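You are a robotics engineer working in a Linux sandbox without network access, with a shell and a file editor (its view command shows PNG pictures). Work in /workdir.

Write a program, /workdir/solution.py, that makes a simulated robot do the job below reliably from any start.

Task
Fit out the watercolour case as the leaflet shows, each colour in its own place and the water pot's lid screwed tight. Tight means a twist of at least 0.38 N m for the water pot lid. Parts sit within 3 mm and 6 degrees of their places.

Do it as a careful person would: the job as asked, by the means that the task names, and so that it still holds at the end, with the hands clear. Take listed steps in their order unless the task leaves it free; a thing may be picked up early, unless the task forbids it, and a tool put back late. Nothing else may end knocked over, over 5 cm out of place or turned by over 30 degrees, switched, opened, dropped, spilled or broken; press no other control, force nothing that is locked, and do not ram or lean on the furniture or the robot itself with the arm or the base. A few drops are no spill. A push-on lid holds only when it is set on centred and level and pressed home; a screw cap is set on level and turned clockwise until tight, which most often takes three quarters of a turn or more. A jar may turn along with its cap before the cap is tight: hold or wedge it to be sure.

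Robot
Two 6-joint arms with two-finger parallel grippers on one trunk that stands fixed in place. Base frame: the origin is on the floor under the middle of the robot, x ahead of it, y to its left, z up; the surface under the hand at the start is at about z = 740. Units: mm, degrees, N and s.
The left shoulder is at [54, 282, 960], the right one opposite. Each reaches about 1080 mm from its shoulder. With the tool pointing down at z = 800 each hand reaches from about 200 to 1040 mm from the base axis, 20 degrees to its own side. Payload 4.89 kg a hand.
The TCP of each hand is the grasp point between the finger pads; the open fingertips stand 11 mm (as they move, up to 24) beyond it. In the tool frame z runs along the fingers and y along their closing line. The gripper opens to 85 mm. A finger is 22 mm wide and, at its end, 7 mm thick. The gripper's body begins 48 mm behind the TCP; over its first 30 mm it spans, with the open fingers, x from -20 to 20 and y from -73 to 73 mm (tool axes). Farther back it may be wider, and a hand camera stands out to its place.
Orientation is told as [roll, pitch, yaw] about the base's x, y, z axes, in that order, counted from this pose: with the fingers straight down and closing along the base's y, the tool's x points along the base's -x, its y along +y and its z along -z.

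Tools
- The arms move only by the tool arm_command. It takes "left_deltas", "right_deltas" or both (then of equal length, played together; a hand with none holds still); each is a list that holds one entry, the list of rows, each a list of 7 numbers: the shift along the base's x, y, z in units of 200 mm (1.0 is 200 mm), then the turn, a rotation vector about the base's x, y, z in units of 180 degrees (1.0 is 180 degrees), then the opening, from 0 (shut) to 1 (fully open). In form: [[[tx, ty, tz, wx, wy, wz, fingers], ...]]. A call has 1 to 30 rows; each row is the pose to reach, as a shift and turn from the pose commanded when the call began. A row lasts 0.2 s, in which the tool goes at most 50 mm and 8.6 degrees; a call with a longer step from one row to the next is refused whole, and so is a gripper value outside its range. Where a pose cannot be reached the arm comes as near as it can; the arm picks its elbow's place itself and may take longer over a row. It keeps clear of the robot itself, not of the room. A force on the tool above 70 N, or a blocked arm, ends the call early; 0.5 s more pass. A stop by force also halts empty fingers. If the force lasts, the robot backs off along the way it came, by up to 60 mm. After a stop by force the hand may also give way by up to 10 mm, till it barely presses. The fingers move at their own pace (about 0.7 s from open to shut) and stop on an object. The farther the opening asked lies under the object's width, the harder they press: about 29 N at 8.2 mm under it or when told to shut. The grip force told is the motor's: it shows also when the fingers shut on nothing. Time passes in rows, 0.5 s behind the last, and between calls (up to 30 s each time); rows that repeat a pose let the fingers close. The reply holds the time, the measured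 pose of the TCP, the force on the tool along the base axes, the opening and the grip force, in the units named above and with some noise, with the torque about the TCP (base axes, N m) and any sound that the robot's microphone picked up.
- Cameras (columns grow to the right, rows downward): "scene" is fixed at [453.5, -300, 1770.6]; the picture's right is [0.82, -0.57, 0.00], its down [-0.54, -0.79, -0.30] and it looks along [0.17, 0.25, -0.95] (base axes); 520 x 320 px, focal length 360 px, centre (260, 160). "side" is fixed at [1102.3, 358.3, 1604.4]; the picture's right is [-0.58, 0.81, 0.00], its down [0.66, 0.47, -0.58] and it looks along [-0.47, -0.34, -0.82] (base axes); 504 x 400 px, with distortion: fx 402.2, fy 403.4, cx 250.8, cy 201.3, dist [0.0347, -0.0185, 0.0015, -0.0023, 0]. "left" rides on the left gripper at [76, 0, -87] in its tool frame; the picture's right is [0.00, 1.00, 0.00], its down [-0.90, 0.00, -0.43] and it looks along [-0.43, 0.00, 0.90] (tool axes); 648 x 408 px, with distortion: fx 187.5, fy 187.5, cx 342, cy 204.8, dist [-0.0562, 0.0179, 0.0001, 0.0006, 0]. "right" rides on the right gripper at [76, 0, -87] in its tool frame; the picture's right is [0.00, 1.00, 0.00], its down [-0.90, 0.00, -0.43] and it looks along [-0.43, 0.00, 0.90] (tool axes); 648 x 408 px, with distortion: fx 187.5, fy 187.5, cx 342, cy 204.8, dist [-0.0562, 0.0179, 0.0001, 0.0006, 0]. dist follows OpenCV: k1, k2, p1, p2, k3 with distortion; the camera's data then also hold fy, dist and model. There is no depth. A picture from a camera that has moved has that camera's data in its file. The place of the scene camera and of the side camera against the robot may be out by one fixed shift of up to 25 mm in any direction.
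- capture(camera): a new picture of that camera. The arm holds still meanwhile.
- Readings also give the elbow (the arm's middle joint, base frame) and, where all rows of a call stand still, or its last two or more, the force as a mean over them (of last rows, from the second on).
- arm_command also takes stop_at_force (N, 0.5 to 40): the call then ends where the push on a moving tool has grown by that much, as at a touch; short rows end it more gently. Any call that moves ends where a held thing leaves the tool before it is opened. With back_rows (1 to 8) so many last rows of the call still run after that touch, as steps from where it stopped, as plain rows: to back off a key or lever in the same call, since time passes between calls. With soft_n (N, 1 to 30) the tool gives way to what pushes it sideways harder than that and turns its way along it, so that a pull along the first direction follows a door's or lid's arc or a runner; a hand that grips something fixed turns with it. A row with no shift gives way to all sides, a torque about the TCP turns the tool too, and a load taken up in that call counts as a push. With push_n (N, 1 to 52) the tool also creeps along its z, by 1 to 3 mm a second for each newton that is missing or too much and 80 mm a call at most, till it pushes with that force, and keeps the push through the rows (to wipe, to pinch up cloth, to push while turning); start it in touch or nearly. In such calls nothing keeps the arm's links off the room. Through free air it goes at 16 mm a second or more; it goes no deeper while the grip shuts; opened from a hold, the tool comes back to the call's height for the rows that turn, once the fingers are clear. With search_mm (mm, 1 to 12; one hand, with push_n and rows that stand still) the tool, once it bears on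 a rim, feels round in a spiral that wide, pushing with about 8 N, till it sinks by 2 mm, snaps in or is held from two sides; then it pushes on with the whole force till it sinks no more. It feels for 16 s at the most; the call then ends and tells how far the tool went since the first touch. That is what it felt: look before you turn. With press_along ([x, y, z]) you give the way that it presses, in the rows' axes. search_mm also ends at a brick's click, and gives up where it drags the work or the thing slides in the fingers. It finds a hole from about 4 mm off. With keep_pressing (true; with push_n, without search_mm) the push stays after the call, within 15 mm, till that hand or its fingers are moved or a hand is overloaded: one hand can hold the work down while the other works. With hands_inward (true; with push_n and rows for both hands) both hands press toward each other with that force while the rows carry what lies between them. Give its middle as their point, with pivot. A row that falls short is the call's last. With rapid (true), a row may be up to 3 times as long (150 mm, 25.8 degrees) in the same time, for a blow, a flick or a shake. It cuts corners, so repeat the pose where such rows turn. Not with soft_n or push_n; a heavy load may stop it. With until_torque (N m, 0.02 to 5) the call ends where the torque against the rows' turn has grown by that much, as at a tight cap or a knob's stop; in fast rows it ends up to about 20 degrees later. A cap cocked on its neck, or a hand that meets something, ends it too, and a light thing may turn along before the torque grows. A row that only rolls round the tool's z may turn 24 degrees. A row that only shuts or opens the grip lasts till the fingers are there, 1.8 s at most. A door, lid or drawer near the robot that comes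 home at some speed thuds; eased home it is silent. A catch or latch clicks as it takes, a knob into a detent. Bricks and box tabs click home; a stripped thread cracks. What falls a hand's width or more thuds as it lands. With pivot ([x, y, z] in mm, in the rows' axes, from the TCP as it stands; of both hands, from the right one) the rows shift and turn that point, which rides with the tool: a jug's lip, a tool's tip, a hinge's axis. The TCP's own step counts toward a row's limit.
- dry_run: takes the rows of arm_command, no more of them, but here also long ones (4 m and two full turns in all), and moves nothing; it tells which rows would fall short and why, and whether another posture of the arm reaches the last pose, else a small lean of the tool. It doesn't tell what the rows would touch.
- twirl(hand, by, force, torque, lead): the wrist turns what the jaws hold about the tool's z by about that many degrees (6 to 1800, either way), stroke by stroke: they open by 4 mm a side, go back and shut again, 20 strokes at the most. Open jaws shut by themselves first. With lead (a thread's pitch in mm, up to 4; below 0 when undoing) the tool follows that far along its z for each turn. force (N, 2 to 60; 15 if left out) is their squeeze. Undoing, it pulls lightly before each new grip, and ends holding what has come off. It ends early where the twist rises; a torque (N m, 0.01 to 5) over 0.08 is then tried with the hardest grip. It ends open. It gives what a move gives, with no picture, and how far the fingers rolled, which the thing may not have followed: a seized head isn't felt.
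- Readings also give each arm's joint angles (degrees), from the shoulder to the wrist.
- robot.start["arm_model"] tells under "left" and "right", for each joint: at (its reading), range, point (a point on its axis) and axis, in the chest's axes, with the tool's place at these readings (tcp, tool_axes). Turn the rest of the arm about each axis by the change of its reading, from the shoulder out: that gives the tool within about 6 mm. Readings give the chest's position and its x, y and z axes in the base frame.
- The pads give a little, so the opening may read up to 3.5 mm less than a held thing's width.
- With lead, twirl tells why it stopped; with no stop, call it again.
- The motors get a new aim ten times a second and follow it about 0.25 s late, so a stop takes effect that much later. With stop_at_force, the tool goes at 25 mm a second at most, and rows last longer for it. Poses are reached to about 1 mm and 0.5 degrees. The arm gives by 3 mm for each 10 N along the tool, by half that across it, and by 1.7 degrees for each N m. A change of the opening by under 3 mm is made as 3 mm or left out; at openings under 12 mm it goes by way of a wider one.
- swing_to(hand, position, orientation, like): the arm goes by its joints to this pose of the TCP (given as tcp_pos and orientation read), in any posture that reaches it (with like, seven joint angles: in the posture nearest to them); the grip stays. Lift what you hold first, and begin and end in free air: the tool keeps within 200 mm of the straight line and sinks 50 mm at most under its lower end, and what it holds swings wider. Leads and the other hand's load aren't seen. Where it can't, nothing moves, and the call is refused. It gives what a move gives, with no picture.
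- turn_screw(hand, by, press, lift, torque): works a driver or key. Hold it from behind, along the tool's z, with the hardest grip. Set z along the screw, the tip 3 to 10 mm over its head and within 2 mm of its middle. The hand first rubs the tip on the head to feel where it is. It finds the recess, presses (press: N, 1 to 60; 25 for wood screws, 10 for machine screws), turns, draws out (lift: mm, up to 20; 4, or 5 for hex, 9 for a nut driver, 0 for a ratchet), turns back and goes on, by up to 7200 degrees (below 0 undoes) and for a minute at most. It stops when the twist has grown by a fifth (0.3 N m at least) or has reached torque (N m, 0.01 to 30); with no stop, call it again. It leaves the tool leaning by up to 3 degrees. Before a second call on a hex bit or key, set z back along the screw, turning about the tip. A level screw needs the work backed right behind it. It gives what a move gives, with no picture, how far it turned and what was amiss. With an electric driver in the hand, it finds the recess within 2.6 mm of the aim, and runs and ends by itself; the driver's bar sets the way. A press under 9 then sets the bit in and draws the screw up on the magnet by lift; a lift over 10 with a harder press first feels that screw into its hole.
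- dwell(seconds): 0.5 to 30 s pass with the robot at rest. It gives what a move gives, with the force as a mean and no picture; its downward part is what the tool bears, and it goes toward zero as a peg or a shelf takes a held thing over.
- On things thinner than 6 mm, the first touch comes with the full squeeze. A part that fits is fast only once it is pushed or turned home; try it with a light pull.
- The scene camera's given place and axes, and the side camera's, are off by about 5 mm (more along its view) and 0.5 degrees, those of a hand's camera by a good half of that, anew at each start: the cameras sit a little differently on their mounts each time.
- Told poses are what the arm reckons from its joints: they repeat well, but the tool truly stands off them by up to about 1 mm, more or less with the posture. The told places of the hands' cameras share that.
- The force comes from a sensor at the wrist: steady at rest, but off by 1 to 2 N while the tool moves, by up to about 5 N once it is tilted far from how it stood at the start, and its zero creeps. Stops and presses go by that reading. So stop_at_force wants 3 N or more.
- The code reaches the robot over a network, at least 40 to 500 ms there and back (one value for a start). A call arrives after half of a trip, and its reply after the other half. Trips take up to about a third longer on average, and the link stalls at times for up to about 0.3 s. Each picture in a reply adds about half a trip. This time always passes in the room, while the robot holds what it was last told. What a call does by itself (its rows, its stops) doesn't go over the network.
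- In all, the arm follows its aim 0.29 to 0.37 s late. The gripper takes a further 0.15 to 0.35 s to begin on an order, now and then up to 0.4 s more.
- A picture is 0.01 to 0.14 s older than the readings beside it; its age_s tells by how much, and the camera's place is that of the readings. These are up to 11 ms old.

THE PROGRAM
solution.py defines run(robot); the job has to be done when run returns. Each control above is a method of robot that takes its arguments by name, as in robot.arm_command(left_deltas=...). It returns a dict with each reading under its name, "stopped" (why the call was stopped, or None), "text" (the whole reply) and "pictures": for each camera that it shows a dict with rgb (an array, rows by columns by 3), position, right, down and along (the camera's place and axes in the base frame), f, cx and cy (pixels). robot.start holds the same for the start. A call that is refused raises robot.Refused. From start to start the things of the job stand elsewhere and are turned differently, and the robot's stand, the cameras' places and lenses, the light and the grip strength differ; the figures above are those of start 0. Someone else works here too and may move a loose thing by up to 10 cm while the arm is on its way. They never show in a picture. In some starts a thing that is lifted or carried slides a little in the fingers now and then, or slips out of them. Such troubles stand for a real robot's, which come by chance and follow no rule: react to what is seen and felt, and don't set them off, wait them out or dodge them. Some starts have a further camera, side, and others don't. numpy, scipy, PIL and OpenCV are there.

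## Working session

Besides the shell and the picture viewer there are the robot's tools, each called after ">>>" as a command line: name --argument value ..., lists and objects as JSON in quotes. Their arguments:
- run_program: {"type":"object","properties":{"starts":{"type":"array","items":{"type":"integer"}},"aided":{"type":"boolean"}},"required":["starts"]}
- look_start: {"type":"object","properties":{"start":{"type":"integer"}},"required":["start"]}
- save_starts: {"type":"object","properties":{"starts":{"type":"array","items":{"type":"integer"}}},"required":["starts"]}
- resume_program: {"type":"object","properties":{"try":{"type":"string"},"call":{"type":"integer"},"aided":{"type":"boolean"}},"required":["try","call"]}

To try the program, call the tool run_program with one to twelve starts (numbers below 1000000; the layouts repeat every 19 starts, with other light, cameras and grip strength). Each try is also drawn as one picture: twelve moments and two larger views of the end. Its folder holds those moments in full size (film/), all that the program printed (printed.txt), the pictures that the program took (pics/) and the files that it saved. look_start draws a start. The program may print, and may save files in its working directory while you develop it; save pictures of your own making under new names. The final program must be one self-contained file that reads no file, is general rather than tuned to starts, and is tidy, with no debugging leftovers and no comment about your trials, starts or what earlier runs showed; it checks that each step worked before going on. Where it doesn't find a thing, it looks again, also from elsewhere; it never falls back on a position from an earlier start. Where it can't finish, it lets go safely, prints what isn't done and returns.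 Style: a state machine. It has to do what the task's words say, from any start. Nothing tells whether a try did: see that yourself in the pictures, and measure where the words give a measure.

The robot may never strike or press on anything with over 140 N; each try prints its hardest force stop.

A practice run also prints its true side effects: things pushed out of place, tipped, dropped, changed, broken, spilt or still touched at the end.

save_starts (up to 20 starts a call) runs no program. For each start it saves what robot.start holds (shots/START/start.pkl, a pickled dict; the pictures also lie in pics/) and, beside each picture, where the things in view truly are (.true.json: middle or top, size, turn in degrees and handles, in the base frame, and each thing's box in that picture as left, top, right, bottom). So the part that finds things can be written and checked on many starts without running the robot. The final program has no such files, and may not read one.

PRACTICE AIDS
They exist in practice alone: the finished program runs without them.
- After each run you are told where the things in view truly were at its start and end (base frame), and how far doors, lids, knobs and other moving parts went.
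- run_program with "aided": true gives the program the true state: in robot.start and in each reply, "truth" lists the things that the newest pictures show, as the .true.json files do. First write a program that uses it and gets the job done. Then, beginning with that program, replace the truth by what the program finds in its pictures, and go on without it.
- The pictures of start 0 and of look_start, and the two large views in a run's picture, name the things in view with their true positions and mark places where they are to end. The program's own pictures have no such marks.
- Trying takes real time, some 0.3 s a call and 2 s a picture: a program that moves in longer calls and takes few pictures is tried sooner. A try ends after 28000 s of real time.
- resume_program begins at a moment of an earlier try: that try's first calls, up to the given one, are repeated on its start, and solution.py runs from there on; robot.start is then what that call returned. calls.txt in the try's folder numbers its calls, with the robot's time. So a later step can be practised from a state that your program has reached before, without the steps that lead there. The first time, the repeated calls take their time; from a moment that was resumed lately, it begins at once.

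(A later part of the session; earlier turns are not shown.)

```bash
cd /workdir && cat src/5_recognise.py src/6_scene.py; cat s82.py t_sur2.py
```

```text
def edge_scores(shape, poses, views):
    """How well each of many poses lines up with the edges in the views."""
    every = max(1, len(shape.points) // 56)
    middle = np.median(place_of(poses), 0)
    points = np.vstack([shape.points[::every].T, np.ones(len(shape.points[::every]))])
    relative = poses[:, :3] - shift(middle)[:3] * [0, 0, 0, 1]
    total = 0
    for view in views:
        slope = view.slope(middle[None])[0]
        plane = slope[0] + 1j * slope[1]
        nearness = view.pose[:3, 2] / ((middle - view.eye) @ view.pose[:3, 2])
        pixels = view.project(middle)[0] @ [1, 1j] + plane @ relative @ points / (1 + nearness @ relative @ points)
        along = plane @ poses[:, :3, :3] @ shape.tangents[::every].T
        length = np.abs(along) + 1e-6
        agree = -(view.edges_at(pixels) * np.conj(along) ** 2).real / length - 0.2 * length
        total = total + (agree * (shape.steps(poses, view.eye, every) != 0)).sum(1) / np.linalg.norm(slope[0])
    return total


def attitudes(kind, guess, count, rng):
    """Random ways for a part to lie, half of them flat; a long part keeps near the guessed heading."""
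    leaning = (np.arange(count) >= count // 2)[:, None]
    if kind.is_long:
        yaws = np.degrees(np.arctan2(guess[1, 0], guess[0, 0])) + rng.normal(0, 5, count)
        leans = rng.uniform(-1, 1, (count, 2)) * [15, 90 * (kind is RAIL)] * leaning
        return Rotation.from_euler('ZYX', np.c_[yaws, leans], degrees=True)
    lean = unit(rng.normal(size=(count, 3)) * [1, 1, 0]) * rng.uniform(0, 1, (count, 1)) * leaning
    chances = (0.65, 0.3, 0.05) if kind is PAN else (0.8, 0.05, 0.15)
    lying = np.array([0 * X, 90 * Y, 90 * X])[rng.choice(3, count, p=chances)]
    return Rotation.from_rotvec(rng.uniform(0, 360, (count, 1)) * Z, degrees=True) \
        * Rotation.from_rotvec(lean * min(45, 1400 / kind.size.max()), degrees=True) \
        * Rotation.from_rotvec(lying, degrees=True)


def search(kind, guess, levels, views):
    """The pose of a part that lies in any attitude near a guessed place, on one of these levels."""
    rng, count = np.random.default_rng(0), 1500
    poses = np.tile(np.eye(4), (count, 1, 1))
    poses[:, :3, :3] = attitudes(kind, guess, count, rng).as_matrix()
    poses[:, :2, 3] = guess[:2, 3] + rng.normal(0, 4, (count, 2))
    poses[:, 2, 3] = rng.choice(levels, count) + kind.height(poses)
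    for keep, reach in ((80, 1.8), (40, 1.2), (20, 0.7), (10, 0.4)):
        best = poses[np.argsort(-edge_scores(kind.shape, poses, views))[:keep]]
        tries = np.repeat(best, 10, 0)
        jitter = Rotation.from_rotvec(rng.normal(0, 120 / kind.size.max() * reach, (len(tries), 3)), degrees=True)
        tries[:, :3, :3] = jitter.as_matrix() @ tries[:, :3, :3]
        tries[:, :3, 3] += rng.normal(0, 0.8 * reach, (len(tries), 3))
        poses = np.vstack([best, tries])
    return poses[edge_scores(kind.shape, poses, views).argmax()]


def face_points(kind, pose):
    """Points about the middle of a part's top."""
    return carry(pose, stack((rectangle(*kind.size[:2] / 6), kind.size[2] / 2), ([[0, 0]], kind.size[2] / 2)))


def hue_fits(kind, pose, views):
    """Whether most views show the kind's hue on some of the part at this pose."""
    points = carry(pose, skin([(np.eye(4), kind.size / 2 - 1)], kind.size.min() / 3))
    return np.median([has_hue(sample(v.rgb, v.project(points)[0]), v.wood, kind.hues).mean() for v in views]) > 0.1


def whiteness(pan, views):
    """How much whiter than its surroundings a rim or wall at this pose is."""
    body = carry(pan, skin([(np.eye(4), PAN.size / 2 - 1)], 3))
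    around = place_of(pan) + stack((circle(27), -3))
    inner, outer = ([sample(v.tint('white'), v.project(points)[0]) / v.wood[2] for v in views]
                    for points in (body, around))
    return np.median(np.percentile(inner, 92, axis=1) - np.percentile(outer, 40, axis=1))


def paint_costs(pan, views):
    """How badly each paint explains the pan's top, for any light, glare and clipping; None if unseen."""
    upness = max(0.0, pan[2, 2])
    light, glare = np.reshape(np.meshgrid(np.linspace(-3, 3, 19), np.linspace(0, 1.5, 16) ** 2), (2, -1, 1, 1))
    shade = (0.62 + 0.38 * upness) * np.exp(light * (0.3 - 0.15 * upness))
    paints = np.array([*PAINTS.values(), SHADED_WHITE])
    shown = ((paints * shade) ** 2.2 + glare * np.array([1, 1.3, 1.75]) ** 2.2) ** (1 / 2.2)
    costs = []
    for view in views:
        if unit(view.eye - place_of(pan)) @ pan[:3, 2] > 0.28:
            miss = (np.minimum(shown * view.wood, view.ceiling()) - view.colour(face_points(PAN, pan))) \
                / (0.06 * view.wood.mean())
            cost = (np.square(miss).sum(2) + light[:, 0] ** 2 + 4 * glare[:, 0]).min(0)
            cost[0] = min(cost[0], cost[-1] + 12 * upness ** 2)
            costs.append(np.log1p(cost[:-1] / 4))
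    return np.mean(costs, 0) if costs else None


def is_coloured(costs):
    """Whether a reading shows a paint that can't be taken for the pan's own white."""
    return costs is not None and costs.argmin() not in PALE


def both_ways_up(pose):
    return [pose, pose @ turn(180 * Y)]


def same_box(pose):
    """The poses in which a part fills the same box."""
    return [pose @ turn(180 * axis) for axis in (0 * X, X, Y, Z)]


def turn_paint_up(pan, views):
    """The pan's pose, turned over if its other face shows a colour, and how well each paint suits its top."""
    readings = [(pose, paint_costs(pose, views)) for pose in both_ways_up(pan)]
    coloured = [(pose, costs) for pose, costs in readings if is_coloured(costs)]
    return min(coloured, key=lambda c: c[1].min() - c[1][0]) if coloured else readings[0]


def lying_flat(kind, pose, levels):
    """The nearest pose in which a part lies flat on one of these levels."""
    up = pose[2, :3]
    axis = np.eye(3)[np.abs(up).argmax()] * np.sign(up[np.abs(up).argmax()])
    if kind.is_round and abs(up[2]) < 0.7:
        axis = up * [1, 1, 0]
    flat = put_at(swing(pose[:3, :3] @ axis, Z) @ pose, place_of(pose))
    flat[2, 3] = min(levels + kind.height(flat), key=lambda z: abs(z - pose[2, 3]))
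    return flat


def apart(kind, a, b):
    """How far any corner of a part lies apart in two poses."""
    return np.linalg.norm(corners(a, kind.size / 2) - corners(b, kind.size / 2), axis=1).max()


def settle(kind, shape, pose, views, levels, blocks):
    """Fits a part as lying flat and as leaning; flat counts unless leaning explains clearly more."""
    lean = 1.5 if kind.is_long else 8
    free, free_share = fit(shape, pose, views, [3, 3, 3, lean, lean, 8], blocks, reaches=(5, 3, 2, 2))
    flat = lying_flat(kind, free, levels)
    flat, flat_share = fit(shape, flat, views, [3, 3, 0.01, 0.01, 0.01, 8], blocks, reaches=(3, 2, 2))
    leaning = apart(kind, flat, free) > 3.5 and tilt_of(flat @ inverse(free)) > 0.7 * lean
    can_roll = kind.is_round and abs(flat[2, 2]) < 0.5
    doubt = 1.1 if can_roll or leaning and len(levels) > 1 else 1.3 if leaning else 1.6
    return (free, free_share) if free_share > doubt * flat_share else (flat, flat_share)


Sighting = namedtuple('Sighting', 'share pose paint')
LEAST_SHARE, SURE_SHARE, CLEAR_SHARE = 0.35, 0.55, 0.7


def outline_votes(rail, stations, view):
    """For each station along a rail, how clearly the view shows an edge on both its sides."""
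    lines = [[[x, side * y, 2] for x in stations] for side in (1, -1) for y in (16.5, 18, 19.5)]
    pixels = view.project(carry(rail, lines))[0] @ [1, 1j]
    agree = -(view.edges_at(pixels) * np.exp(-2j * np.angle(np.gradient(pixels, axis=1)))).real
    return agree.reshape(2, 3, -1).max(1).min(0).clip(0, 1) - 0.35


def slide_home(kind, pose, views):
    """A long part's pose, shifted along it to where most of its length shows its tint, and a rail its sides."""
    shifts, stations = np.arange(-90, 91), np.arange(-90 - kind.size[0] // 2, 91 + kind.size[0] // 2)
    points = carry(pose, [[x, y, kind.size[2] / 4] for x in stations for y in kind.size[1] * np.array([-1, 0, 1]) / 4])
    votes = 0
    for view in views:
        seen, tints = view.sees(points), sample(view.tint(kind.shape.tint), view.project(points)[0])
        vote = (np.clip(tints / max(10, np.percentile(tints * seen, 75)), 0, 0.6) - 0.3).reshape(-1, 3)
        if kind is RAIL:
            vote = 0.5 * vote + outline_votes(pose, stations, view)[:, None]
        votes = votes + (seen.reshape(-1, 3) * vote).sum(1)
    totals = np.convolve(votes, np.ones(len(stations) - len(shifts) + 1), 'valid')
    return pose @ shift(shifts[np.argmax(totals - 0.02 * np.abs(shifts))] * X)


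def lid_end(pose, views):
    """How much more of the shut pot shows blue toward the top of this pose than toward its bottom."""
    body = stack(*((circle(20, 12), z) for z in (-19, -14, 14, 19)))
    ends = stack(*((circle(10, 6), z) for z in (-22, 22)))
    local, normals = np.vstack([body, ends]), np.vstack([body * [1, 1, 0], ends * Z]) @ pose[:3, :3].T
    points, votes = carry(pose, local), 0
    for view in views:
        facing = (unit(view.eye - points) * unit(normals)).sum(1) > 0.4
        blue = has_hue(sample(view.rgb, view.project(points)[0]), view.wood, BLUE)
        votes += (facing * (blue - 0.5) * np.sign(local[:, 2])).sum()
    return votes


def is_overturned(rail, views):
    """Whether the views show a rail's plain underside instead of its dividers."""
    points = carry(rail, [[x, y, 2] for x in range(-65, 65) for y in range(-8, 9, 4)])
    ripples = []
    for view in views:
        profile = np.log(sample(view.rgb, view.project(points)[0]).reshape(5, 26, -1).mean(2) + 10)
        ripple = np.abs(profile[:, 2:-2] - (profile[:, :-4] + profile[:, 4:]) / 2).max(1)
        ripples += list(ripple[view.sees(points).reshape(5, -1).all(1)])
    return bool(ripples) and np.median(ripples) < 0.06


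def examine(kind, pose, views, levels, blocks):
    """Fits a part from a pose that is nearly right, and tells which way up it is."""
    if kind is PAN:
        pose, paint = turn_paint_up(pose, views)
        shape = PAN_ON_ITS_SIDE if abs(pose[2, 2]) < 0.5 else PAINTED_PAN if is_coloured(paint) else PAN.shape
        pose, share = settle(kind, shape, pose, views, levels, blocks)
        is_sunk = pose[2, 3] - kind.height(pose) < levels.min() - 4
        is_credible = not is_sunk and (share > 0.62 or whiteness(pose, views) > 0.28)
        return Sighting(share * is_credible, *turn_paint_up(pose, views))
    starts = [pose]
    if kind.is_long:
        spread, ends = [4, 4, 1, 0.1, 0.1, 3], (0, 180) if kind is BRUSH else (0,)
        pose = fit(kind.shape, min(same_box(pose)[:2], key=tilt_of), views, spread, blocks, reaches=(4, 2))[0]
        pose = slide_home(kind, pose, views)
        starts = [best_of(fit(kind.shape, pose @ spin(yaw), views, spread, blocks, reaches=(4, 2)) for yaw in ends)[0]]
    elif kind is SHUT_POT:
        starts = [max(both_ways_up(pose), key=lambda start: lid_end(start, views))]
    elif kind in (POT, DISH):
        starts = both_ways_up(pose)
    fits = [settle(kind, kind.shape, start, views, levels, blocks) for start in starts]
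    pose, share = max(fits, key=lambda result: result[1] * (1 + 0.1 * result[0][2, 2]))
    if kind is RAIL and is_overturned(pose, views):
        pose = pose @ turn(180 * X)
    return Sighting(share * hue_fits(kind, pose, views), pose, None)


def locate(kind, guess, views, levels, blocks):
    """The best account of a part that lies near a guessed pose; only pans are apt to lie tumbled."""
    first = examine(kind, guess, views, levels, blocks)
    if first.share > CLEAR_SHARE:
        return first
    found = same_box(search(kind, guess, levels, views))
    second = examine(kind, min(found, key=(lambda p: angle_apart(p, guess)) if kind is PAN else tilt_of),
                     views, levels, blocks)
    doubt = 1.3 if kind is not PAN and tilt_of(second.pose) > tilt_of(first.pose) + 45 else 1.05
    best = second if second.share > doubt * first.share else first
    credit = 0.2 * np.clip(whiteness(best.pose, views) - 0.8, 0, 0.6) if kind is PAN else 0
    return best._replace(share=best.share + credit)


def cake_sign(pan, view):
    """How clearly a pale pan shows a cake inside its near rim, by a dark line or a tinge; over 1 is clear."""
    sight = (view.eye - place_of(pan)) @ pan[:3, :3]
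    near = np.abs(sight[:2]).argmax()
    outward, along = np.eye(3)[near] * np.sign(sight[near]), np.eye(3)[1 - near]
    half = PAN.size / 2
    points = (half[near] - np.arange(-2, 5, 0.2))[:, None] * outward + 6 * np.sign(sight[2]) * Z \
        + np.linspace(-0.6, 0.6, 21)[:, None, None] * half[1 - near] * along
    colours = sample(view.rgb, view.project(carry(pan, points))[0]).mean(0) + 1
    profile, coolness = colours.mean(1), np.log(colours[:, 2] / colours[:, 0])
    banks = np.minimum(np.maximum.accumulate(profile), np.maximum.accumulate(profile[::-1])[::-1])
    return max((1 - profile / banks)[10:28].max() / 0.04, (coolness[10:28].max() - coolness[-4:].mean()) / 0.4)


# ---------------------------------------------------------------- what is where


OVERHANG = 40  # how far beside the case the middle of a long part may be that leans on it


class Part:
    """A part as last seen. A pan's step follows from its colour, so it may change."""

    def __init__(self, step):
        self.step, self.kind = step, step.kind
        self.pose, self.share, self.tries = None, 0.0, 0
        self.seated = self.is_tight = self.in_the_way = False
        self.paint, self.cake_signs, self.pieces, self.misses = None, [None, None], [], []

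    def blocks(self):
        return [] if self.pose is None else moved(self.pose, self.kind.body)

    def seated_shape(self):
        return self.kind.shape if self.kind is not PAN else PAINTED_TOP if self.colour() > 0 else WHITE_TOP

    def colour(self):
        return list(PAINTS).index(self.step.name.split()[0])

    def is_pale(self):
        return self.kind is PAN and not is_coloured(self.paint)

    def shows_cake(self):
        """Whether a close look found a cake of paint on this pan's top."""
        top, bottom = self.cake_signs
        return top is not None and (top > 1 or bottom is not None and top >= bottom)

    def is_doubtful(self):
        """Whether this is a pan that has yet to show its paint from above."""
        return self.kind is PAN and (self.paint is None or self.is_pale() and not self.shows_cake())

    def is_bound_for_seat(self):
        """Whether the part may go straight to its seat; a lid that leans is first laid flat, to be held level."""
        is_leaning_lid = self.kind is LID and tilt_of(self.pose) > 3 and self.tries < 4
        return not (self.is_doubtful() or self.in_the_way or is_leaning_lid)

    def is_ready(self):
        """Whether nothing is left to do with this part but to seat it."""
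        return not (self.is_doubtful() or self.kind is LID or self.kind is SHUT_POT and not self.is_tight)

    def is_miscast(self):
        """Whether this is a pan that was dealt a colour which suits it badly."""
< truncated lines 293-323 >
...):
        self.station = self.case = case
        self.parts = [Part(step) for step in LEAFLET]
        self.refuted = []

    def is_at_case(self, pose, margin=1):
        return not Obstacles(moved(self.case, [CASE_OUTLINE])).clear(place_of(pose), margin)

    def levels_at(self, kind, pose):
        """The heights of what a part may lie on there; a long one may bridge the case's fittings and walls."""
        beyond = (np.abs(place_of(inverse(self.station @ MAT[0]) @ pose)) - MAT[1])[:2].max()
        if self.is_at_case(pose):
            levels = [FLOOR, FLOOR + (6 if kind is BRUSH else 3)] + [WALL_HEIGHT - 4, WALL_HEIGHT] * int(kind.is_long)
        else:
            levels = [0] * int(beyond < kind.size.max() / 2) + [-MAT_THICKNESS] * int(beyond > -15) \
                + [REST_HEIGHT] * int(kind is BRUSH or kind is RAIL and self.is_at_case(pose, OVERHANG))
        return self.station[2, 3] + np.array(levels)

    def best_views(self, views, pose, count=4):
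        """The nearest views that show a place and its surroundings."""
        around = place_of(pose) + 18 * np.array([X, -X, Y, -Y])
        pots = [b for part in self.of_kind(POT) + self.of_kind(SHUT_POT) for b in part.blocks()]
        screens = moved(self.station, LEAFLET_STAND + [TUB]) + [b for b in pots if distance(b[0], pose) > 22]
        showing = (v for v in views if v.sees(around).all() and not hidden(v.eye, place_of(pose)[None], screens)[0])
        return sorted(showing, key=lambda v: np.linalg.norm(v.eye - place_of(pose)))[:count]

    def of_kind(self, kind):
        return [part for part in self.parts if part.kind is kind]

    def part_blocks(self, but=None):
        return [b for part in self.parts if part is not but for b in part.blocks()]

    def standing(self, but=None):
        """Everything that stands on the table or the mat."""
        return moved(self.station, FURNITURE) + moved(self.case, CASE.blocks + [CASE_FLOOR]) + self.part_blocks(but)

    def obstacles(self, but=None, extra=()):
        return Obstacles(moved(shift(-Z) @ self.station, [TABLE, MAT]) + self.standing(but) + list(extra))

    def screens(self, part, point):
        """What may hide the edges of a part near this point."""
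        blocks = moved(self.station, [MAT] + LEAFLET_STAND) + moved(self.case, CASE.blocks) \
            + [b for other in self.parts if other is not part and other.kind is not RAIL for b in other.blocks()]
        return [b for b in blocks if Obstacles([b]).clear(point, 2) and not Obstacles([b]).clear(point, 90)]

    def seat(self, part):
        return self.case @ part.step.seat

    def nearest_seat(self, part):
        seats = (self.seat(part) @ spin(yaw) for yaw in part.kind.turns)
        return min(seats, key=lambda seat: angle_apart(seat, part.pose))

    def misfit(self, part, pose):
        """How far a pose is from the part's seat; from 1 on, the part would lie on or beside the seat's rim."""
        seat = self.nearest_seat(part)
        if part.kind.is_round:
            angle = tilt_of(pose)
        elif part.kind is BRUSH:
            angle = angle_between(pose[:3, 0], seat[:3, 0])
        else:
            angle = angle_apart(seat, pose)
        rise = pose[2, 3] - seat[2, 3]
        return max(distance(pose, seat) / 3, rise / 2.5, min(rise, angle / 7), angle / 18)

    def is_seated(self, part, views):
        """Whether the views show the part in its seat, and no pose out of it explains them clearly better."""
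        if not part.is_ready() or self.misfit(part, part.pose) > 2:
            return False
        seat = self.nearest_seat(part)
        shape, blocks = part.seated_shape(), self.screens(part, place_of(seat))
        pose, share = fit(shape, seat, views, [1, 1, 0.1, 0.1, 0.1, 2], blocks, reaches=(4, 3, 2))
        if share < LEAST_SHARE or not part.looks_right(pose, views):
            return False
        starts = [part.pose] + [shift(3.5 * way) @ seat for way in (X, -X, Y, -Y, Z)] if len(views) > 1 else []
        rivals = [fit(shape, start, views, [3, 3, 3, 6, 6, 5], blocks) for start in starts]
        rivals = [rival for rival in rivals if rival[0][2, 3] > seat[2, 3] - 2.5]
        return self.misfit(part, best_of(rivals + [(pose, 1.25 * share)])[0]) < 1

    def bears_pans(self, part):
        return part.kind is RAIL and part.seated and any(
            pan.seated and pan.step.seat[0, 3] == part.step.seat[0, 3] for pan in self.of_kind(PAN))

    def judge(self, part, views):
        """Notes whether a part is seated, and tells it."""
        part.seated = self.is_seated(part, views)
        if part.seated:
            part.pose = self.nearest_seat(part)
        return part.seated

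    def join(self, lid):
        """Makes one part of the lid and the pot in its ring; gives it."""
        index, shut = self.parts.index(lid), Part(SHUT_POT_STEP)
        shut.pieces, self.parts[index - 1:index + 1] = self.parts[index - 1:index + 1], [shut]
        shut.pose = put_at(lid.pose, [*lid.pose[:2, 3], self.seat(shut)[2, 3]])
        return shut

    def split(self, shut):
        """Undoes a joining; gives the lid."""
        index = self.parts.index(shut)
        self.parts[index:index + 1] = shut.pieces
        return shut.pieces[1]

    def refute(self, part):
        """Gives a part's pose up, and distrusts such a sighting from now on."""
        self.refuted.append((part.kind, part.pose))
        part.pose = None

    def reconsider(self):
        """Forgets what was refuted, and takes a shut pot that is lost to have come apart."""
        self.refuted.clear()
        for shut in self.of_kind(SHUT_POT):
            if shut.pose is None:
                self.split(shut)
                for piece in shut.pieces:
                    piece.pose, piece.seated = None, False

    def make_room(self, part):
        """Marks one of the loose parts round a part or its seat to be laid aside; another one with each try."""
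        places = place_of(np.array([part.pose, self.seat(part)]))
        near = [other for other in self.parts if other is not part and other.pose is not None and not other.seated
                and not Obstacles(other.blocks()).clear(places, 55)]
        if near and not part.in_the_way:
            near[part.tries % len(near)].in_the_way = True
        part.in_the_way = False

    def follow_case(self, views):
        """Updates the case's pose, and that of all that lies in it; tells whether it was seen."""
        if not views:
            return False
        blocks = self.part_blocks()
        case, share = fit(CASE, self.case, views, [3, 3, 0.01, 0.01, 0.01, 0.3 * len(views)], blocks)
        if share < 0.4:
            x, y, z = place_of(self.case)
            yaws = yaw_of(self.case) + np.arange(-40, 41, 2)
            for guess in itertools.islice(spot(CASE, views, (x - 300, x + 300, y - 350, y + 350), [z], yaws, 3), 3):
                near = moved(guess @ inverse(self.case), blocks)
                other = fit(CASE, guess, views, [5, 5, 0.01, 0.01, 0.01, 3], near, reaches=(8, 5, 3, 2, 2))
                case, share = best_of([(case, share), other])
        if share < LEAST_SHARE:
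            return False
        for part in self.parts:
            if part.seated:
                part.pose = case @ inverse(self.case) @ part.pose
        self.case = case
        return True

    def sight(self, part, guess, views):
        return locate(part.kind, guess, views, self.levels_at(part.kind, guess), self.screens(part, place_of(guess)))

    def is_taken(self, pose, others):
        """Whether something else is known to be at this place; a seated rail may bear things, all but at its middle."""
        blocks = moved(self.station, LEAFLET_STAND + [TUB]) + moved(self.case, CASE_WALLS)
        for part in self.parts + others:
            blocks += [(part.pose, np.ones(3))] if part.kind is RAIL and part.seated else part.blocks()
        x, y, _ = carry(inverse(self.station), place_of(pose))
        on_table = -204 < x < (200 if abs(y) > 160 else 110) and abs(y) < 540
        return not (on_table and Obstacles(blocks).clear(place_of(pose), 5))

    def guesses(self, kind, views, in_case):
        """Yields poses at which a part of this kind may lie in or beside the case, the likeliest first."""
        ground = corners(*(moved(self.case, [CASE_OUTLINE]) if in_case else moved(self.station, [TABLE]))[0])
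        bridging = in_case and kind.is_long
        margin = OVERHANG if bridging else 1
        area = np.ravel([(axis.min() - 20 - margin, axis.max() + 20 + margin) for axis in ground.T[:2]])
        yaws = [0] if kind.is_round else np.arange(0, 180, 4 if kind.is_long else 12)
        levels = [FLOOR if kind is BRUSH or in_case else -3] + [WALL_HEIGHT] * int(bridging)
        heights = self.station[2, 3] + kind.size[2] / 2 + np.array(levels)
        spots = spot(kind.shape, views, area, heights, yaws, 1.5 if kind is PAN else 2, kind.hues)
        return (pose for pose in itertools.islice(spots, 400) if self.is_at_case(pose, margin) == in_case)

    def doubt(self, part, in_case):
        """What a new sighting loses of its share: for lying oddly, and for having been refuted."""
        upness = part.pose[2, 2] if part.kind is RAIL else 1
        refuted = sum(kind is part.kind and distance(pose, part.pose) < 12 for kind, pose in self.refuted)
        return 0.12 * (in_case or upness < 0.7) + 0.2 * (abs(upness) < 0.7) + 0.15 * refuted

    def discover(self, step, views, wanted):
        """Parts of this step's kind at places where nothing is known to be, the clearest first."""
        kind, sure, faint = step.kind, [], []
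        is_astray = any(part.pose is None or self.is_at_case(part.pose) and not part.seated
                        for part in self.of_kind(kind))
        for in_case, patience in [(False, 25)] + [(True, 8)] * is_astray:
            for guess in self.guesses(kind, views, in_case):
                near = [] if self.is_taken(guess, sure) else self.best_views(views, guess)
                if len(near) > 1 and (kind is PAN or hue_fits(kind, guess, near)):
                    part = Part(step)
                    part.take(self.sight(part, guess, near))
                    part.share -= self.doubt(part, in_case)
                    patience -= part.share < LEAST_SHARE
                    (sure if part.share > SURE_SHARE and not self.is_taken(part.pose, sure) else faint).append(part)
                if len(sure) >= wanted:
                    return sure
                if patience < 0:
                    break
        for part in sorted(faint, key=lambda part: -part.share):
            if part.share > LEAST_SHARE and not self.is_taken(part.pose, sure):
                sure.append(part)
        return sure

    def survey(self, views):
        """Checks the parts that the views show from near by, and seeks all that are missing."""
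        for part in self.parts:
            near = [] if part.pose is None or self.bears_pans(part) else self.best_views(views, part.pose)
            if len(near) > 1 and np.linalg.norm(near[1].eye - place_of(part.pose)) < 280:
                if not self.judge(part, near):
                    part.take(self.sight(part, part.pose, near))
                    if part.share < LEAST_SHARE:
                        part.pose = None
            if part.pose is None:
                part.paint, part.cake_signs = None, [None, None]
        for kind in (RAIL, BRUSH, SHUT_POT, POT, LID, DISH, SPONGE):
            missing = [part for part in self.of_kind(kind) if part.pose is None]
            for part, found in zip(missing, self.discover(missing[0].step, views, len(missing)) if missing else ()):
                part.pose, part.share = found.pose, found.share
        unclear = [pan for pan in self.of_kind(PAN) if not pan.seated
                   and (pan.is_doubtful() or pan.is_miscast() or pan.share < SURE_SHARE)]
        self.deal_colours(self.discover(unclear[0].step, views, np.inf) if unclear else [])

    def deal_colours(self, newcomers=()):
        """Gives each free place the pan that suits it best, all things considered; a pan seen before is favoured."""
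        places = [i for i, part in enumerate(self.parts) if part.kind is PAN and not part.seated]
        pans = [self.parts[i] for i in places]
        steps, colours = [pan.step for pan in pans], [pan.colour() for pan in pans]
        costs = [pan.colour_costs() - 0.7 * (pan.pose is not None) for pan in pans] \
            + [pan.colour_costs() for pan in newcomers]
        pans += newcomers
        for row, column in zip(*linear_sum_assignment(np.reshape(costs, (-1, len(PAINTS)))[:, colours])):
            pans[row].step, self.parts[places[column]] = steps[column], pans[row]
from s73 import *
V=load('030_start243')
for ns in ((231,233,235,237),(239,241),(243,245,247,249)):
    sc=scene_of(V[ns[0]]); vs=[V[n]['view'] for n in ns]; p=[q for q in sc.parts if q.kind is SPONGE][0]; p.pose=None
    g=shift(711.7,-111,768); bl=sc.screens(p,place_of(g)); lv=sc.levels_at(SPONGE,g)
    a=examine(SPONGE,g,vs,lv,bl); f=search(SPONGE,g,lv,vs); b=examine(SPONGE,min(same_box(f),key=tilt_of),vs,lv,bl)
    c=best_of(fit(SPONGE.shape,shift(711.7,y,z)@turn(r*X),vs,[3,3,3,8,8,8],bl) for y in(-112,-108) for z in (770,773) for r in (90,-90,75,-75,105,-105))
    print(ns,'first',P(a.pose),a.share,'\n search',P(f),'second',P(b.pose),b.share,'\n best',P(c[0]),c[0][:3,2].round(2),c[1])
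V2=[V[n]['view'] for n in (231,235,239,241)]
show([crop(v,[711,-110,768],s=4,r=40) for v in V2],4)
from s24 import *
def report(sc,T):
    out=''
    for p in sc.parts:
        nm=p.step.name
        if p.pose is None: out+=' MISSING '+nm; continue
        c=[t for t in T if nm.split()[-1] in t['name'].split()[-1:]]
        if c:
            t=min(c,key=lambda t:np.linalg.norm(t['centre']-place_of(p.pose))); e=np.linalg.norm(t['centre']-place_of(p.pose)); tt=t['tilt']; tp=tilt_of(p.pose)
            if p.kind is PAN and p.is_pale(): tt=min(tt,180-tt); tp=min(tp,180-tp)
            if e>3 or abs(tt-tp)>9 or (p.kind is PAN and not p.is_doubtful() and nm.split()[0] not in t['name']): out+=' [%s/%s s%.2f at%s e%.1f tilt %d/%d%s]'%(nm,t['name'].split()[0],p.share,place_of(p.pose).round(),e,tilt_of(p.pose),t['tilt'],' ?' if p.is_doubtful() else '')
        elif tilt_of(p.pose)>5 and p.kind is not BRUSH: out+=' (%s s%.2f t%d)'%(nm,p.share,tilt_of(p.pose))
    return out
if __name__=='__main__':
  for run in sys.argv[1:]:
    V=load(run); es=[e for e in V.values() if e['state']=='set_up']; e1=[e for e in V.values() if e['state']!='set_up'][0]
    T=list({(t['name'],tuple(np.round(t['centre'],-1))):t for e in es for t in e['truth'] or []}.values())
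    vs=[e['view'] for e in es if e['view'].eye[2]<1100]
    sc=Scene(e1['station']); t0=time.time(); sc.survey(vs)
    print(run,len(vs),'%.0fs'%(time.time()-t0),report(sc,T),'| low',sorted((round(float(p.share),2),p.step.name) for p in sc.parts)[:2],flush=True)
```

```bash
cd /workdir && cat src/9_job.py
```

```text
# ---------------------------------------------------------------- the job

MOST_SETBACKS, MOST_IN_A_ROW, MOST_TRIES, MOST_SEARCHES, MOST_PROBES = 40, 5, 20, 4, 16
TWISTS = 0.53, 0.49, 0.46, 0.43  # N m: well over what is asked, less so each time that the pot turns in the left hand

# Where the left camera goes to be calibrated on the case: x, y, z, heading, roll and pitch. The right one mirrors it.
STUDY_POSES = ((-50, 20, 200, 0, 0, 0), (-20, 60, 200, -100, 0, 0), (-20, -20, 200, 70, 0, 0),
               (-130, 40, 180, -20, 0, -25), (-40, 140, 200, 0, -25, 0))


class Job:
    """The state machine: each state is a method that gives the next state, or None at the end."""

    def __init__(self, robot):
        self.arms = self.left, self.right = Arm(robot, 'left'), Arm(robot, 'right')
        self.scene = self.part = self.plan = self.lid_plan = self.clamp = self.unsure_at = None
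        self.holding = False
        self.setbacks = self.searches = self.inspections = 0

    def run(self):
        state, in_a_row = self.set_up, 0
        while state and in_a_row < MOST_IN_A_ROW and self.setbacks <= MOST_SETBACKS + 3:
            try:
                state, in_a_row = state(), 0
            except (Setback, ValueError) as setback:
                print(f'Setback{f" with the {self.part.step.name}" if self.part else ""}: {setback}')
                self.setbacks, in_a_row = self.setbacks + 1, in_a_row + 1
                state = self.recover if self.scene else self.set_up
        undone = [part.step.name for part in self.scene.parts if not part.seated] if self.scene else ['everything']
        print(f'Not done: {", ".join(undone)}.' if undone else 'The case is fitted out.')

    # ------------------------------------------------------------ moving about

    def move(self, arm, goal, extra=()):
        """Takes an arm to a goal, with what it holds and round all that is known."""
        carrying = self.holding and arm is self.plan.arm
        load = carry(inverse(self.plan.grip.pose), skin(self.part.kind.body, 12.0)) if carrying else ()
        obstacles = self.scene.obstacles(but=self.part if self.holding else None, extra=extra)
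        arm.go(*route(arm, goal, self.scene.station[2, 3], obstacles, load))

    def park(self, arm):
        place = shift(480, 520 * arm.side, 1050) @ DOWN
        if distance(arm.aim, place) > 10:
            self.move(arm, place) if self.scene else arm.go(place)

    def travel(self, arm, goal):
        """Takes an arm to a goal once the other one is out of its way."""
        self.park(self.right if arm is self.left else self.left)
        self.move(arm, goal)

    def tour(self, arm, points, height):
        """Pictures of points, which are given in the station's frame."""
        views = []
        arm.opening = FULL_OPENING
        for x, y in points:
            tool = vantage(arm, carry(self.scene.station, [x, y, 0]), height, self.scene.obstacles())
            if tool is not None:
                self.travel(arm, tool)
                views.append(arm.look())
        return views

    def sweep(self, arm, height=210, offset=0):
        """Pictures of an arm's half of the table."""
        columns = 60, 190, 320, 450
        rows = [(x, y) for x, order in ((-190, 1), (-70, -1), (60, 1)) for y in columns[::order]]
        return self.tour(arm, [(x + offset / 2, arm.side * (y - offset)) for x, y in rows], height)

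    def views_of(self, pose, reach, height):
        """Pictures from round a place."""
        x, y, _ = place_of(inverse(self.scene.station) @ pose)
        arm = min(self.arms, key=lambda a: np.linalg.norm(a.shoulder - place_of(pose)))
        return self.tour(arm, [(min(x + reach * i, 90), y + 1.2 * reach * j)
                               for i, j in ((-1, -1), (-1, 1), (1, 1), (1, -1))], height)

    # ------------------------------------------------------------ finding things

    def find_case(self, arm):
        """The case's rough pose, from high over the table."""
        views = []
        for x, y in ((560, 150), (620, -40), (700, 60)):
            arm.go(shift(x, y * arm.side, 1150 + 0.5 * (x - 560)) @ DOWN @ shift(-CAMERA_AT))
            views.append(arm.look())
            guesses = spot(CASE, views, (350, 1050, -500, 500), [MAT_HEIGHT], range(-180, 180, 4), 3)
            for guess in itertools.islice(guesses, 3):
                case, share = fit(CASE, guess, views, [20, 20, 6, 0.01, 0.01, 5], reaches=(5, 4, 3, 2, 2))
                if share > 0.4:
                    return put_at(case, [*case[:2, 3], MAT_HEIGHT])
        raise Setback('the case is not in sight')

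    def study_case(self, arm, case):
        """Calibrates the arm's camera on the case and notes the mat's colour; gives the case and the pictures."""
        views, s = [], arm.side
        for x, y, z, heading, roll, pitch in STUDY_POSES:
            camera = shift(place_of(case) + [x, y * s, z]) @ turn([roll * s, pitch, 0]) @ spin(heading * s) @ DOWN
            arm.go(arm.drawn_in(camera @ shift(-CAMERA_AT)))
            views.append(arm.look())
        case, arm.mount, share = calibrate(case, views)
        if share < 0.4:
            raise Setback('the case was not seen clearly')
        mat = carry(case, [[x, s * y, 0] for x in range(-160, 80, 12) for y in range(170, 410, 12)])
        arm.wood = np.median(np.vstack([sample(view.rgb, view.project(mat[view.sees(mat)])[0]) for view in views]), 0)
        for view in views:
            view.wood = arm.wood
        return case, views

    def set_up(self):
        """Finds the case, calibrates both cameras on it and surveys the table."""
        self.scene, views = None, []
        self.park(self.right)
        case = self.find_case(self.left)
        for arm in self.arms:
            if self.scene:
                self.park(self.left)
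            case, pictures = self.study_case(arm, case)
            self.scene = Scene(midway(self.scene.case, case) if self.scene else case)
            views += pictures + self.sweep(arm)
        self.scene.survey(views)
        return self.choose

    def seek(self):
        """Looks round the place of a setback, or else over the whole table, each time from elsewhere."""
        if self.unsure_at is not None:
            place, self.unsure_at = self.unsure_at, None
            views = self.views_of(place, 55, 190)
        else:
            self.searches += 1
            if self.searches == MOST_SEARCHES - 1:
                self.scene.reconsider()
            height, offset = ((190, 40), (160, -20), (220, 65))[self.searches % 3]
            views = [view for arm in self.arms for view in self.sweep(arm, height, offset)]
        self.scene.follow_case(self.scene.best_views(views, self.scene.case))
        self.scene.survey(views)
        return self.choose

    # ------------------------------------------------------------ taking a part

    def due_parts(self):
        """The leaflet's next part; but first what is in the way, and all pans that have yet to show their colour."""
        loose = [part for part in self.scene.parts if not part.seated]
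        known = [part for part in loose if part.pose is not None]
        urgent = [part for part in known if part.in_the_way] \
            + [part for part in known if part.is_doubtful() and loose[0].kind is PAN]
        return urgent or loose[:1]

    def choose(self):
        """Picks the part to deal with next, or looks round first if something is missing."""
        if self.setbacks >= MOST_SETBACKS:
            return self.finish
        if self.unsure_at is not None:
            return self.seek
        if all(part.seated for part in self.scene.parts):
            return self.inspect
        self.part = part = self.due_parts()[0]
        missing = any(other.pose is None for other in self.scene.parts)
        if self.searches < (MOST_SEARCHES if part.pose is None or part.is_miscast() else missing):
            return self.seek
        part.tries += 1
        return self.finish if part.pose is None or part.tries > MOST_TRIES else self.look

    def make_plan(self):
        """Plans the part's next move; gives the arm for it and the pose over the grip."""
        part = self.part
        ways = [Planner.direct] * part.is_bound_for_seat() \
            + [Planner.topple, Planner.detour, Planner.nudge, Planner.askew]
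        self.plan = next(filter(None, (way(Planner(self.scene, self.arms, part), part.pose) for way in ways)), None)
        if not self.plan:
            self.unsure_at = part.pose
            self.scene.make_room(part)
            if part.tries % 4 == 0:
                self.scene.refute(part)
            raise Setback('no way to take it')
        return self.plan.arm, part.pose @ self.plan.grip.pose @ shift(-HOVER * Z)

    def look(self):
        """Measures the part from beside and from above the place of the grip."""
        part, scene = self.part, self.scene
        arm, hover = self.make_plan()
        arm.opening, views = self.plan.grip.opening, []
        for tool in side_views(arm, hover, scene.obstacles())[:1] + [hover]:
            self.travel(arm, tool)
            views.append(arm.look())
        sighting = scene.sight(part, part.pose, views)
        if sighting.share < LEAST_SHARE + 0.07:
            self.unsure_at = part.pose
            scene.refute(part)
            raise Setback('it is not where it was seen')
        part.take(sighting)
        scene.deal_colours()
        if scene.judge(part, views) or part not in self.due_parts():
            return self.choose
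        if part.is_doubtful() and tilt_of(part.pose) < 8 and Planner(scene, self.arms, part).peeps(part.pose):
            return self.peep
        taker, start = self.make_plan()
        is_there = taker is arm and distance(start, hover) < 15 and angle_apart(start, hover) < 25
        if not is_there:
            return self.choose
        return self.nudge if self.plan.purpose == NUDGE else self.take

    def peep(self):
        """Tells a pan of pale paint from one that lies upside down; the light may hide the cake from one side."""
        pan, signs = self.part, []
        for arm, tool in Planner(self.scene, self.arms, pan).peeps(pan.pose):
            self.travel(arm, tool)
            view = arm.look()
            pose, share = fit(PAN.shape, pan.pose, [view], [1, 1, 0.01, 0.01, 0.01, 2], reaches=(6, 4, 3))
            if share > 0.2:
                signs.append(cake_sign(pose, view))
                if len(signs) > 1 or signs[0] > 1:
                    pan.cake_signs[0] = max(signs)
                if max(signs) > 1:
                    break
        if signs and not pan.shows_cake():
            pan.turn_over()
        self.scene.deal_colours()
        return self.choose

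    def holds(self):
        """Whether the jaws stand at the width of the part."""
        width, kind = self.plan.grip.width, self.part.kind
        return -kind.give * kind.stretch(width) < self.plan.arm.width - width < 2.5

    def miss(self, grip, trouble):
        """Notes a grip that failed, so that another is tried next; gives the setback."""
        self.part.misses.append(self.part.pose @ grip.pose)
        self.unsure_at = self.part.pose
        return Setback(trouble)

    def enclose(self, arm, grip):
        """Brings the open fingers down on both sides of the part."""
        tool = self.part.pose @ grip.pose
        arm.opening = grip.opening
        self.move(arm, tool @ shift((10 - HOVER) * Z))
        if arm.feel(tool, 16, 2.5, 6) and np.linalg.norm(place_of(tool - arm.pose)) > 2:
            arm.withdraw(-35 * tool[:3, 2])
            raise self.miss(grip, 'the fingers met something')

    def grasp(self, arm, grip):
        self.enclose(arm, grip)
        self.holding, kind = True, self.part.kind
        arm.set_jaws(grip.width - kind.squeeze * kind.stretch(grip.width))
        if not self.holds():
            setback = self.miss(grip, 'the grip missed')
            if not arm.is_laden():
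                self.scene.refute(self.part)
            self.let_go(arm, grip.opening)
            raise setback

    def nudge(self):
        """Slides the part along between the open fingers, to be taken anew."""
        part, (arm, grip, target, _) = self.part, self.plan
        self.enclose(arm, grip)
        way = place_of(target - part.pose) * [1, 1, 0]
        play = unit(way) * (grip.opening - grip.width) / 2
        arm.feel(shift(way + play) @ arm.aim, 30, 2, 8)
        arm.go(shift(-play) @ arm.aim)
        part.pose = self.unsure_at = put_at(target, [*(arm.pose @ inverse(grip.pose))[:2, 3], target[2, 3]])
        arm.withdraw(HOVER * Z)
        return self.choose

    def take(self):
        """Grips the part and lifts it; a round part is first centred by a grip across the one that counts."""
        part, (arm, grip, _, purpose) = self.part, self.plan
        if purpose == SEAT and part.kind.is_round and tilt_of(part.pose) < 3:
            planner = Planner(self.scene, self.arms, part)
            crosswise = (grip._replace(pose=spin(yaw) @ grip.pose) for yaw in (90, -90, 75, -75, 60, -60))
            for across in itertools.islice((g for g in crosswise if planner.can_take(arm, g, part.pose)), 1):
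                self.grasp(arm, across)
                self.let_go(arm, across.opening)
        self.grasp(arm, grip)
        arm.withdraw(32 * Z)
        if not self.holds():
            raise Setback('it slid in the fingers')
        return self.clamp_pot if purpose == SEAT and part.kind is SHUT_POT and not part.is_tight else self.bring

    def let_go(self, arm, opening):
        arm.set_jaws(opening)
        self.holding = False
        arm.withdraw(HOVER * Z)

    # ------------------------------------------------------------ putting it down

    def bring(self):
        """Takes the part over its target; over a seat, looks where the case now stands."""
        part, scene, (arm, grip, target, purpose) = self.part, self.scene, self.plan
        self.travel(arm, shift(25 * Z) @ target @ grip.pose)
        if not self.holds():
            raise Setback('it left the fingers')
        if purpose != SEAT:
            return self.lay if purpose == LAY else self.topple
        part.pose = arm.pose @ inverse(grip.pose)
        if not scene.follow_case([arm.look()]):
            self.unsure_at = scene.case
            raise Setback('the case is not where it was')
        self.plan = Plan(arm, grip, Planner(scene, self.arms, part).seat_for(arm, grip), SEAT)
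        if self.plan.target is None:
            raise Setback('its seat is out of reach')
        if np.linalg.norm(place_of(shift(25 * Z) @ self.plan.target @ grip.pose - arm.pose)) > 12:
            part.tries += 1
            return self.bring if part.tries <= MOST_TRIES else self.recover
        return self.set_lid_on if part.kind is LID else self.seat

    def lower(self, depth):
        """Lowers the part on its target till it touches; gives how far above the target it then is."""
        arm, grip, target, _ = self.plan
        tool = target @ grip.pose
        arm.go(shift(18 * Z) @ tool)
        arm.feel(shift(-depth * Z) @ tool, 8 + depth, 1, 4)
        return arm.pose[2, 3] - tool[2, 3]

    def lay(self):
        """Lays the part down on the mat, to be taken anew."""
        part, (arm, grip, target, _) = self.part, self.plan
        self.lower(3)
        part.pose, part.in_the_way = lying_flat(part.kind, target, [self.scene.station[2, 3]]), False
        self.let_go(arm, grip.width + RELEASE_GAP)
        return self.choose

    def topple(self):
        """Stands the rail on its far end and lowers the other one, so that it swivels in the fingers."""
        arm, grip, target, _ = self.plan
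        self.lower(8)
        arm.play(swivel(arm.aim), stop_at_force=15)
        self.part.pose = self.unsure_at = target @ grip.pose @ inverse(UPENDED @ END_HOLD) @ shift(4 * Z)
        self.let_go(arm, grip.opening)
        return self.choose

    def seat(self):
        """Lowers the part into its seat; if it catches on the rim, feels round for the way in."""
        part, (arm, grip, target, _) = self.part, self.plan
        height = self.lower(3)
        if height > 1.5:
            arm.press([arm.aim] * 3, 8, search_mm=2.5 if part.kind.is_round and height < 5 else 4)
            height = arm.pose[2, 3] - (target @ grip.pose)[2, 3]
        if height > 2.5:
            arm.withdraw(30 * Z)
            self.unsure_at = target
            raise Setback('it does not go into its seat')
        part.pose = target
        self.let_go(arm, grip.width + RELEASE_GAP)
        return self.check

    def check(self):
        """Makes sure that the part lies in its seat; a rail, which will bear the pans, is seen from all sides."""
        part, scene = self.part, self.scene
        part.seated = True
        if part.kind is RAIL or not scene.is_seated(part, [self.plan.arm.look()]):
            self.unsure_at = part.pose
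            self.seek()
        if not part.seated:
            raise Setback('it does not lie in its seat')
        self.searches = 0
        return self.choose

    # ------------------------------------------------------------ the lid

    def set_lid_on(self):
        """Sets the lid on the pot; where it comes down on the rim, the tilting torque tells which way the neck is."""
        arm, grip, target, _ = self.plan
        tool = target @ grip.pose
        arm.go(shift(18 * Z) @ tool)
        idle, rim = arm.idle_torque(), -np.inf
        for _ in range(MOST_PROBES):
            arm.go(shift(5 * Z) @ tool)
            if not arm.feel(shift(-10 * Z) @ tool, 15, 1, 4):
                arm.withdraw(35 * Z)
                self.unsure_at = target
                raise Setback('the pot is not under it')
            rim = max(rim, arm.pose[2, 3])
            lever = np.cross(Z, arm.press([arm.aim] * 6, 12) - idle)
            if arm.pose[2, 3] < max(tool[2, 3] - 4.2, rim - 3.8):
                return self.start_thread
            tool = shift(place_of(arm.pose - tool) * [1, 1, 0] + 0.7 * unit(lever)) @ tool
            arm.go(shift(4 * Z) @ arm.aim)
        return self.lift_pot

    def start_thread(self):
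        """Turns the lid on while the pot stands in its ring, with the tool in line with the pot."""
        arm, grip, target, _ = self.plan
        tool = target @ grip.pose
        if distance(arm.pose, tool) > 1.8:
            arm.set_jaws(grip.opening)
            arm.go(put_at(tool, [*tool[:2, 3], arm.pose[2, 3]]))
            arm.set_jaws(grip.width - LID.squeeze)
        arm.press([arm.aim @ spin(yaw) for yaw in np.arange(7.5, 211, 7.5)], 10)
        return self.lift_pot

    def lift_pot(self):
        """Lifts the lid; that the pot hangs on it shows when the other hand takes hold."""
        arm, grip, _, _ = self.lid_plan = self.plan
        self.part.pose = arm.pose @ inverse(grip.pose)
        self.part = self.scene.join(self.part)
        self.plan = Plan(arm, grip._replace(pose=inverse(self.part.pose) @ arm.pose), None, SEAT)
        arm.withdraw(60 * Z)
        return self.clamp_pot

    def hand_blocks(self, arm):
        return moved(arm.aim, palm_blocks(FULL_OPENING) + HOUSING + moved(inverse(self.plan.grip.pose), SHUT_POT.body))

    def clamp_pot(self):
        """The left hand takes the pot that hangs from the right."""
        left, right, grip = self.left, self.right, self.plan.grip
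        left.opening = 56
        clamp = plan_clamp(Planner(self.scene, self.arms, self.part), left, right, grip)
        if not clamp:
            raise Setback('no room for both hands')
        tool = clamp.pot @ grip.pose
        self.travel(right, spin_about(tool, np.mean(clamp.headings) - heading_of(tool)))
        if not self.holds():
            raise Setback('it left the fingers')
        self.move(left, clamp.holder @ shift(-100 * Z), self.hand_blocks(right))
        self.clamp = clamp
        if left.feel(clamp.holder, 30, 3, 6):
            raise Setback('the left fingers met something')
        left.set_jaws(0)
        if left.width < 25:
            self.unsure_at = self.scene.seat(self.part)
            self.part, self.plan = self.scene.split(self.part), self.lid_plan
            raise Setback('the pot does not hang on it')
        return self.tighten

    def tighten(self):
        """Turns the lid stroke by stroke till it is tight; where the pot turns along, the left hand grips it anew."""
        arm, (first, last) = self.right, self.clamp.headings
        place, twists = place_of(arm.aim) + 2.5 * Z, list(TWISTS)
        for stroke in range(16):
            begin, end = (shift(place - min(1.5, 0.25 * stroke) * Z) @ spin(yaw) @ DOWN for yaw in (first, last))
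            arm.set_jaws(50)
            arm.go(begin)
            arm.set_jaws(0)
            if not self.holds():
                raise Setback('the lid is not between the fingers')
            slack = arm.torque[2]
            if not arm.play(arm.line(begin, end, 45, 5) + [end], until_torque=0.15):
                continue
            for _ in range(min(11, int(wrap(heading_of(arm.aim) - last) / 2) + 1)):
                arm.play([arm.aim @ spin(2)] * 2)
                if abs(arm.torque[2] - slack) >= twists[0]:
                    self.part.is_tight = True
                    return self.hand_back
            if wrap(heading_of(arm.aim) - last) > 0:
                self.left.set_jaws(48)
                self.left.set_jaws(0)
                twists = twists[1:] or twists
        raise Setback('the lid does not get tight')

    def unclamp(self):
        """The left hand lets go of the pot and leaves by the way that it came."""
        left = self.left
        left.set_jaws(56)
        left.withdraw(place_of(self.clamp.holder @ shift(-100 * Z) - left.aim))
        self.clamp = None
        self.move(left, shift(480, 520, 1050) @ DOWN, self.hand_blocks(self.right))

    def hand_back(self):
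        """The right hand takes the shut pot over, to put it back into its ring."""
        arm, clamp = self.right, self.clamp
        arm.set_jaws(50)
        arm.go(put_at(spin(np.mean(clamp.headings)) @ DOWN, place_of(arm.aim)))
        arm.set_jaws(0)
        grip = self.plan.grip._replace(pose=inverse(clamp.pot) @ arm.pose)
        self.plan = Plan(arm, grip, Planner(self.scene, self.arms, self.part).seat_for(arm, grip), SEAT)
        self.unclamp()
        if self.plan.target is None:
            raise Setback('no way back to the ring')
        return self.bring

    # ------------------------------------------------------------ setbacks and the end

    def recover(self):
        """Lays down what is still held, or notes where it was lost; then looks round there."""
        if self.clamp:
            self.right.set_jaws(0)
            self.unclamp()
        if self.holding:
            part, (arm, grip, _, _) = self.part, self.plan
            arm.play([arm.aim])
            part.pose = arm.pose @ inverse(grip.pose)
            if self.holds():
                planner = Planner(self.scene, self.arms, part)
                rests = itertools.chain.from_iterable(planner.rests(arm, grip, roll) for roll in (0, 90, -90, 180))
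                self.plan = Plan(arm, grip, next(rests, [None])[0], LAY)
                if self.plan.target is not None and self.setbacks <= MOST_SETBACKS + 1:
                    return self.bring
            if arm.is_laden():
                arm.feel(shift(-200 * Z) @ arm.aim, 200, 3, 4)
            self.unsure_at, part.pose = part.pose, None
            self.let_go(arm, grip.opening)
        return self.choose

    def inspect(self):
        """Looks the whole case over once more."""
        self.part, self.unsure_at, self.inspections = None, self.scene.case, self.inspections + 1
        self.seek()
        return self.finish if all(part.seated for part in self.scene.parts) or self.inspections > 3 else self.choose

    def finish(self):
        """Takes both hands clear."""
        for arm in self.arms:
            self.park(arm)
        return None


def run(robot):
    Job(robot).run()
```

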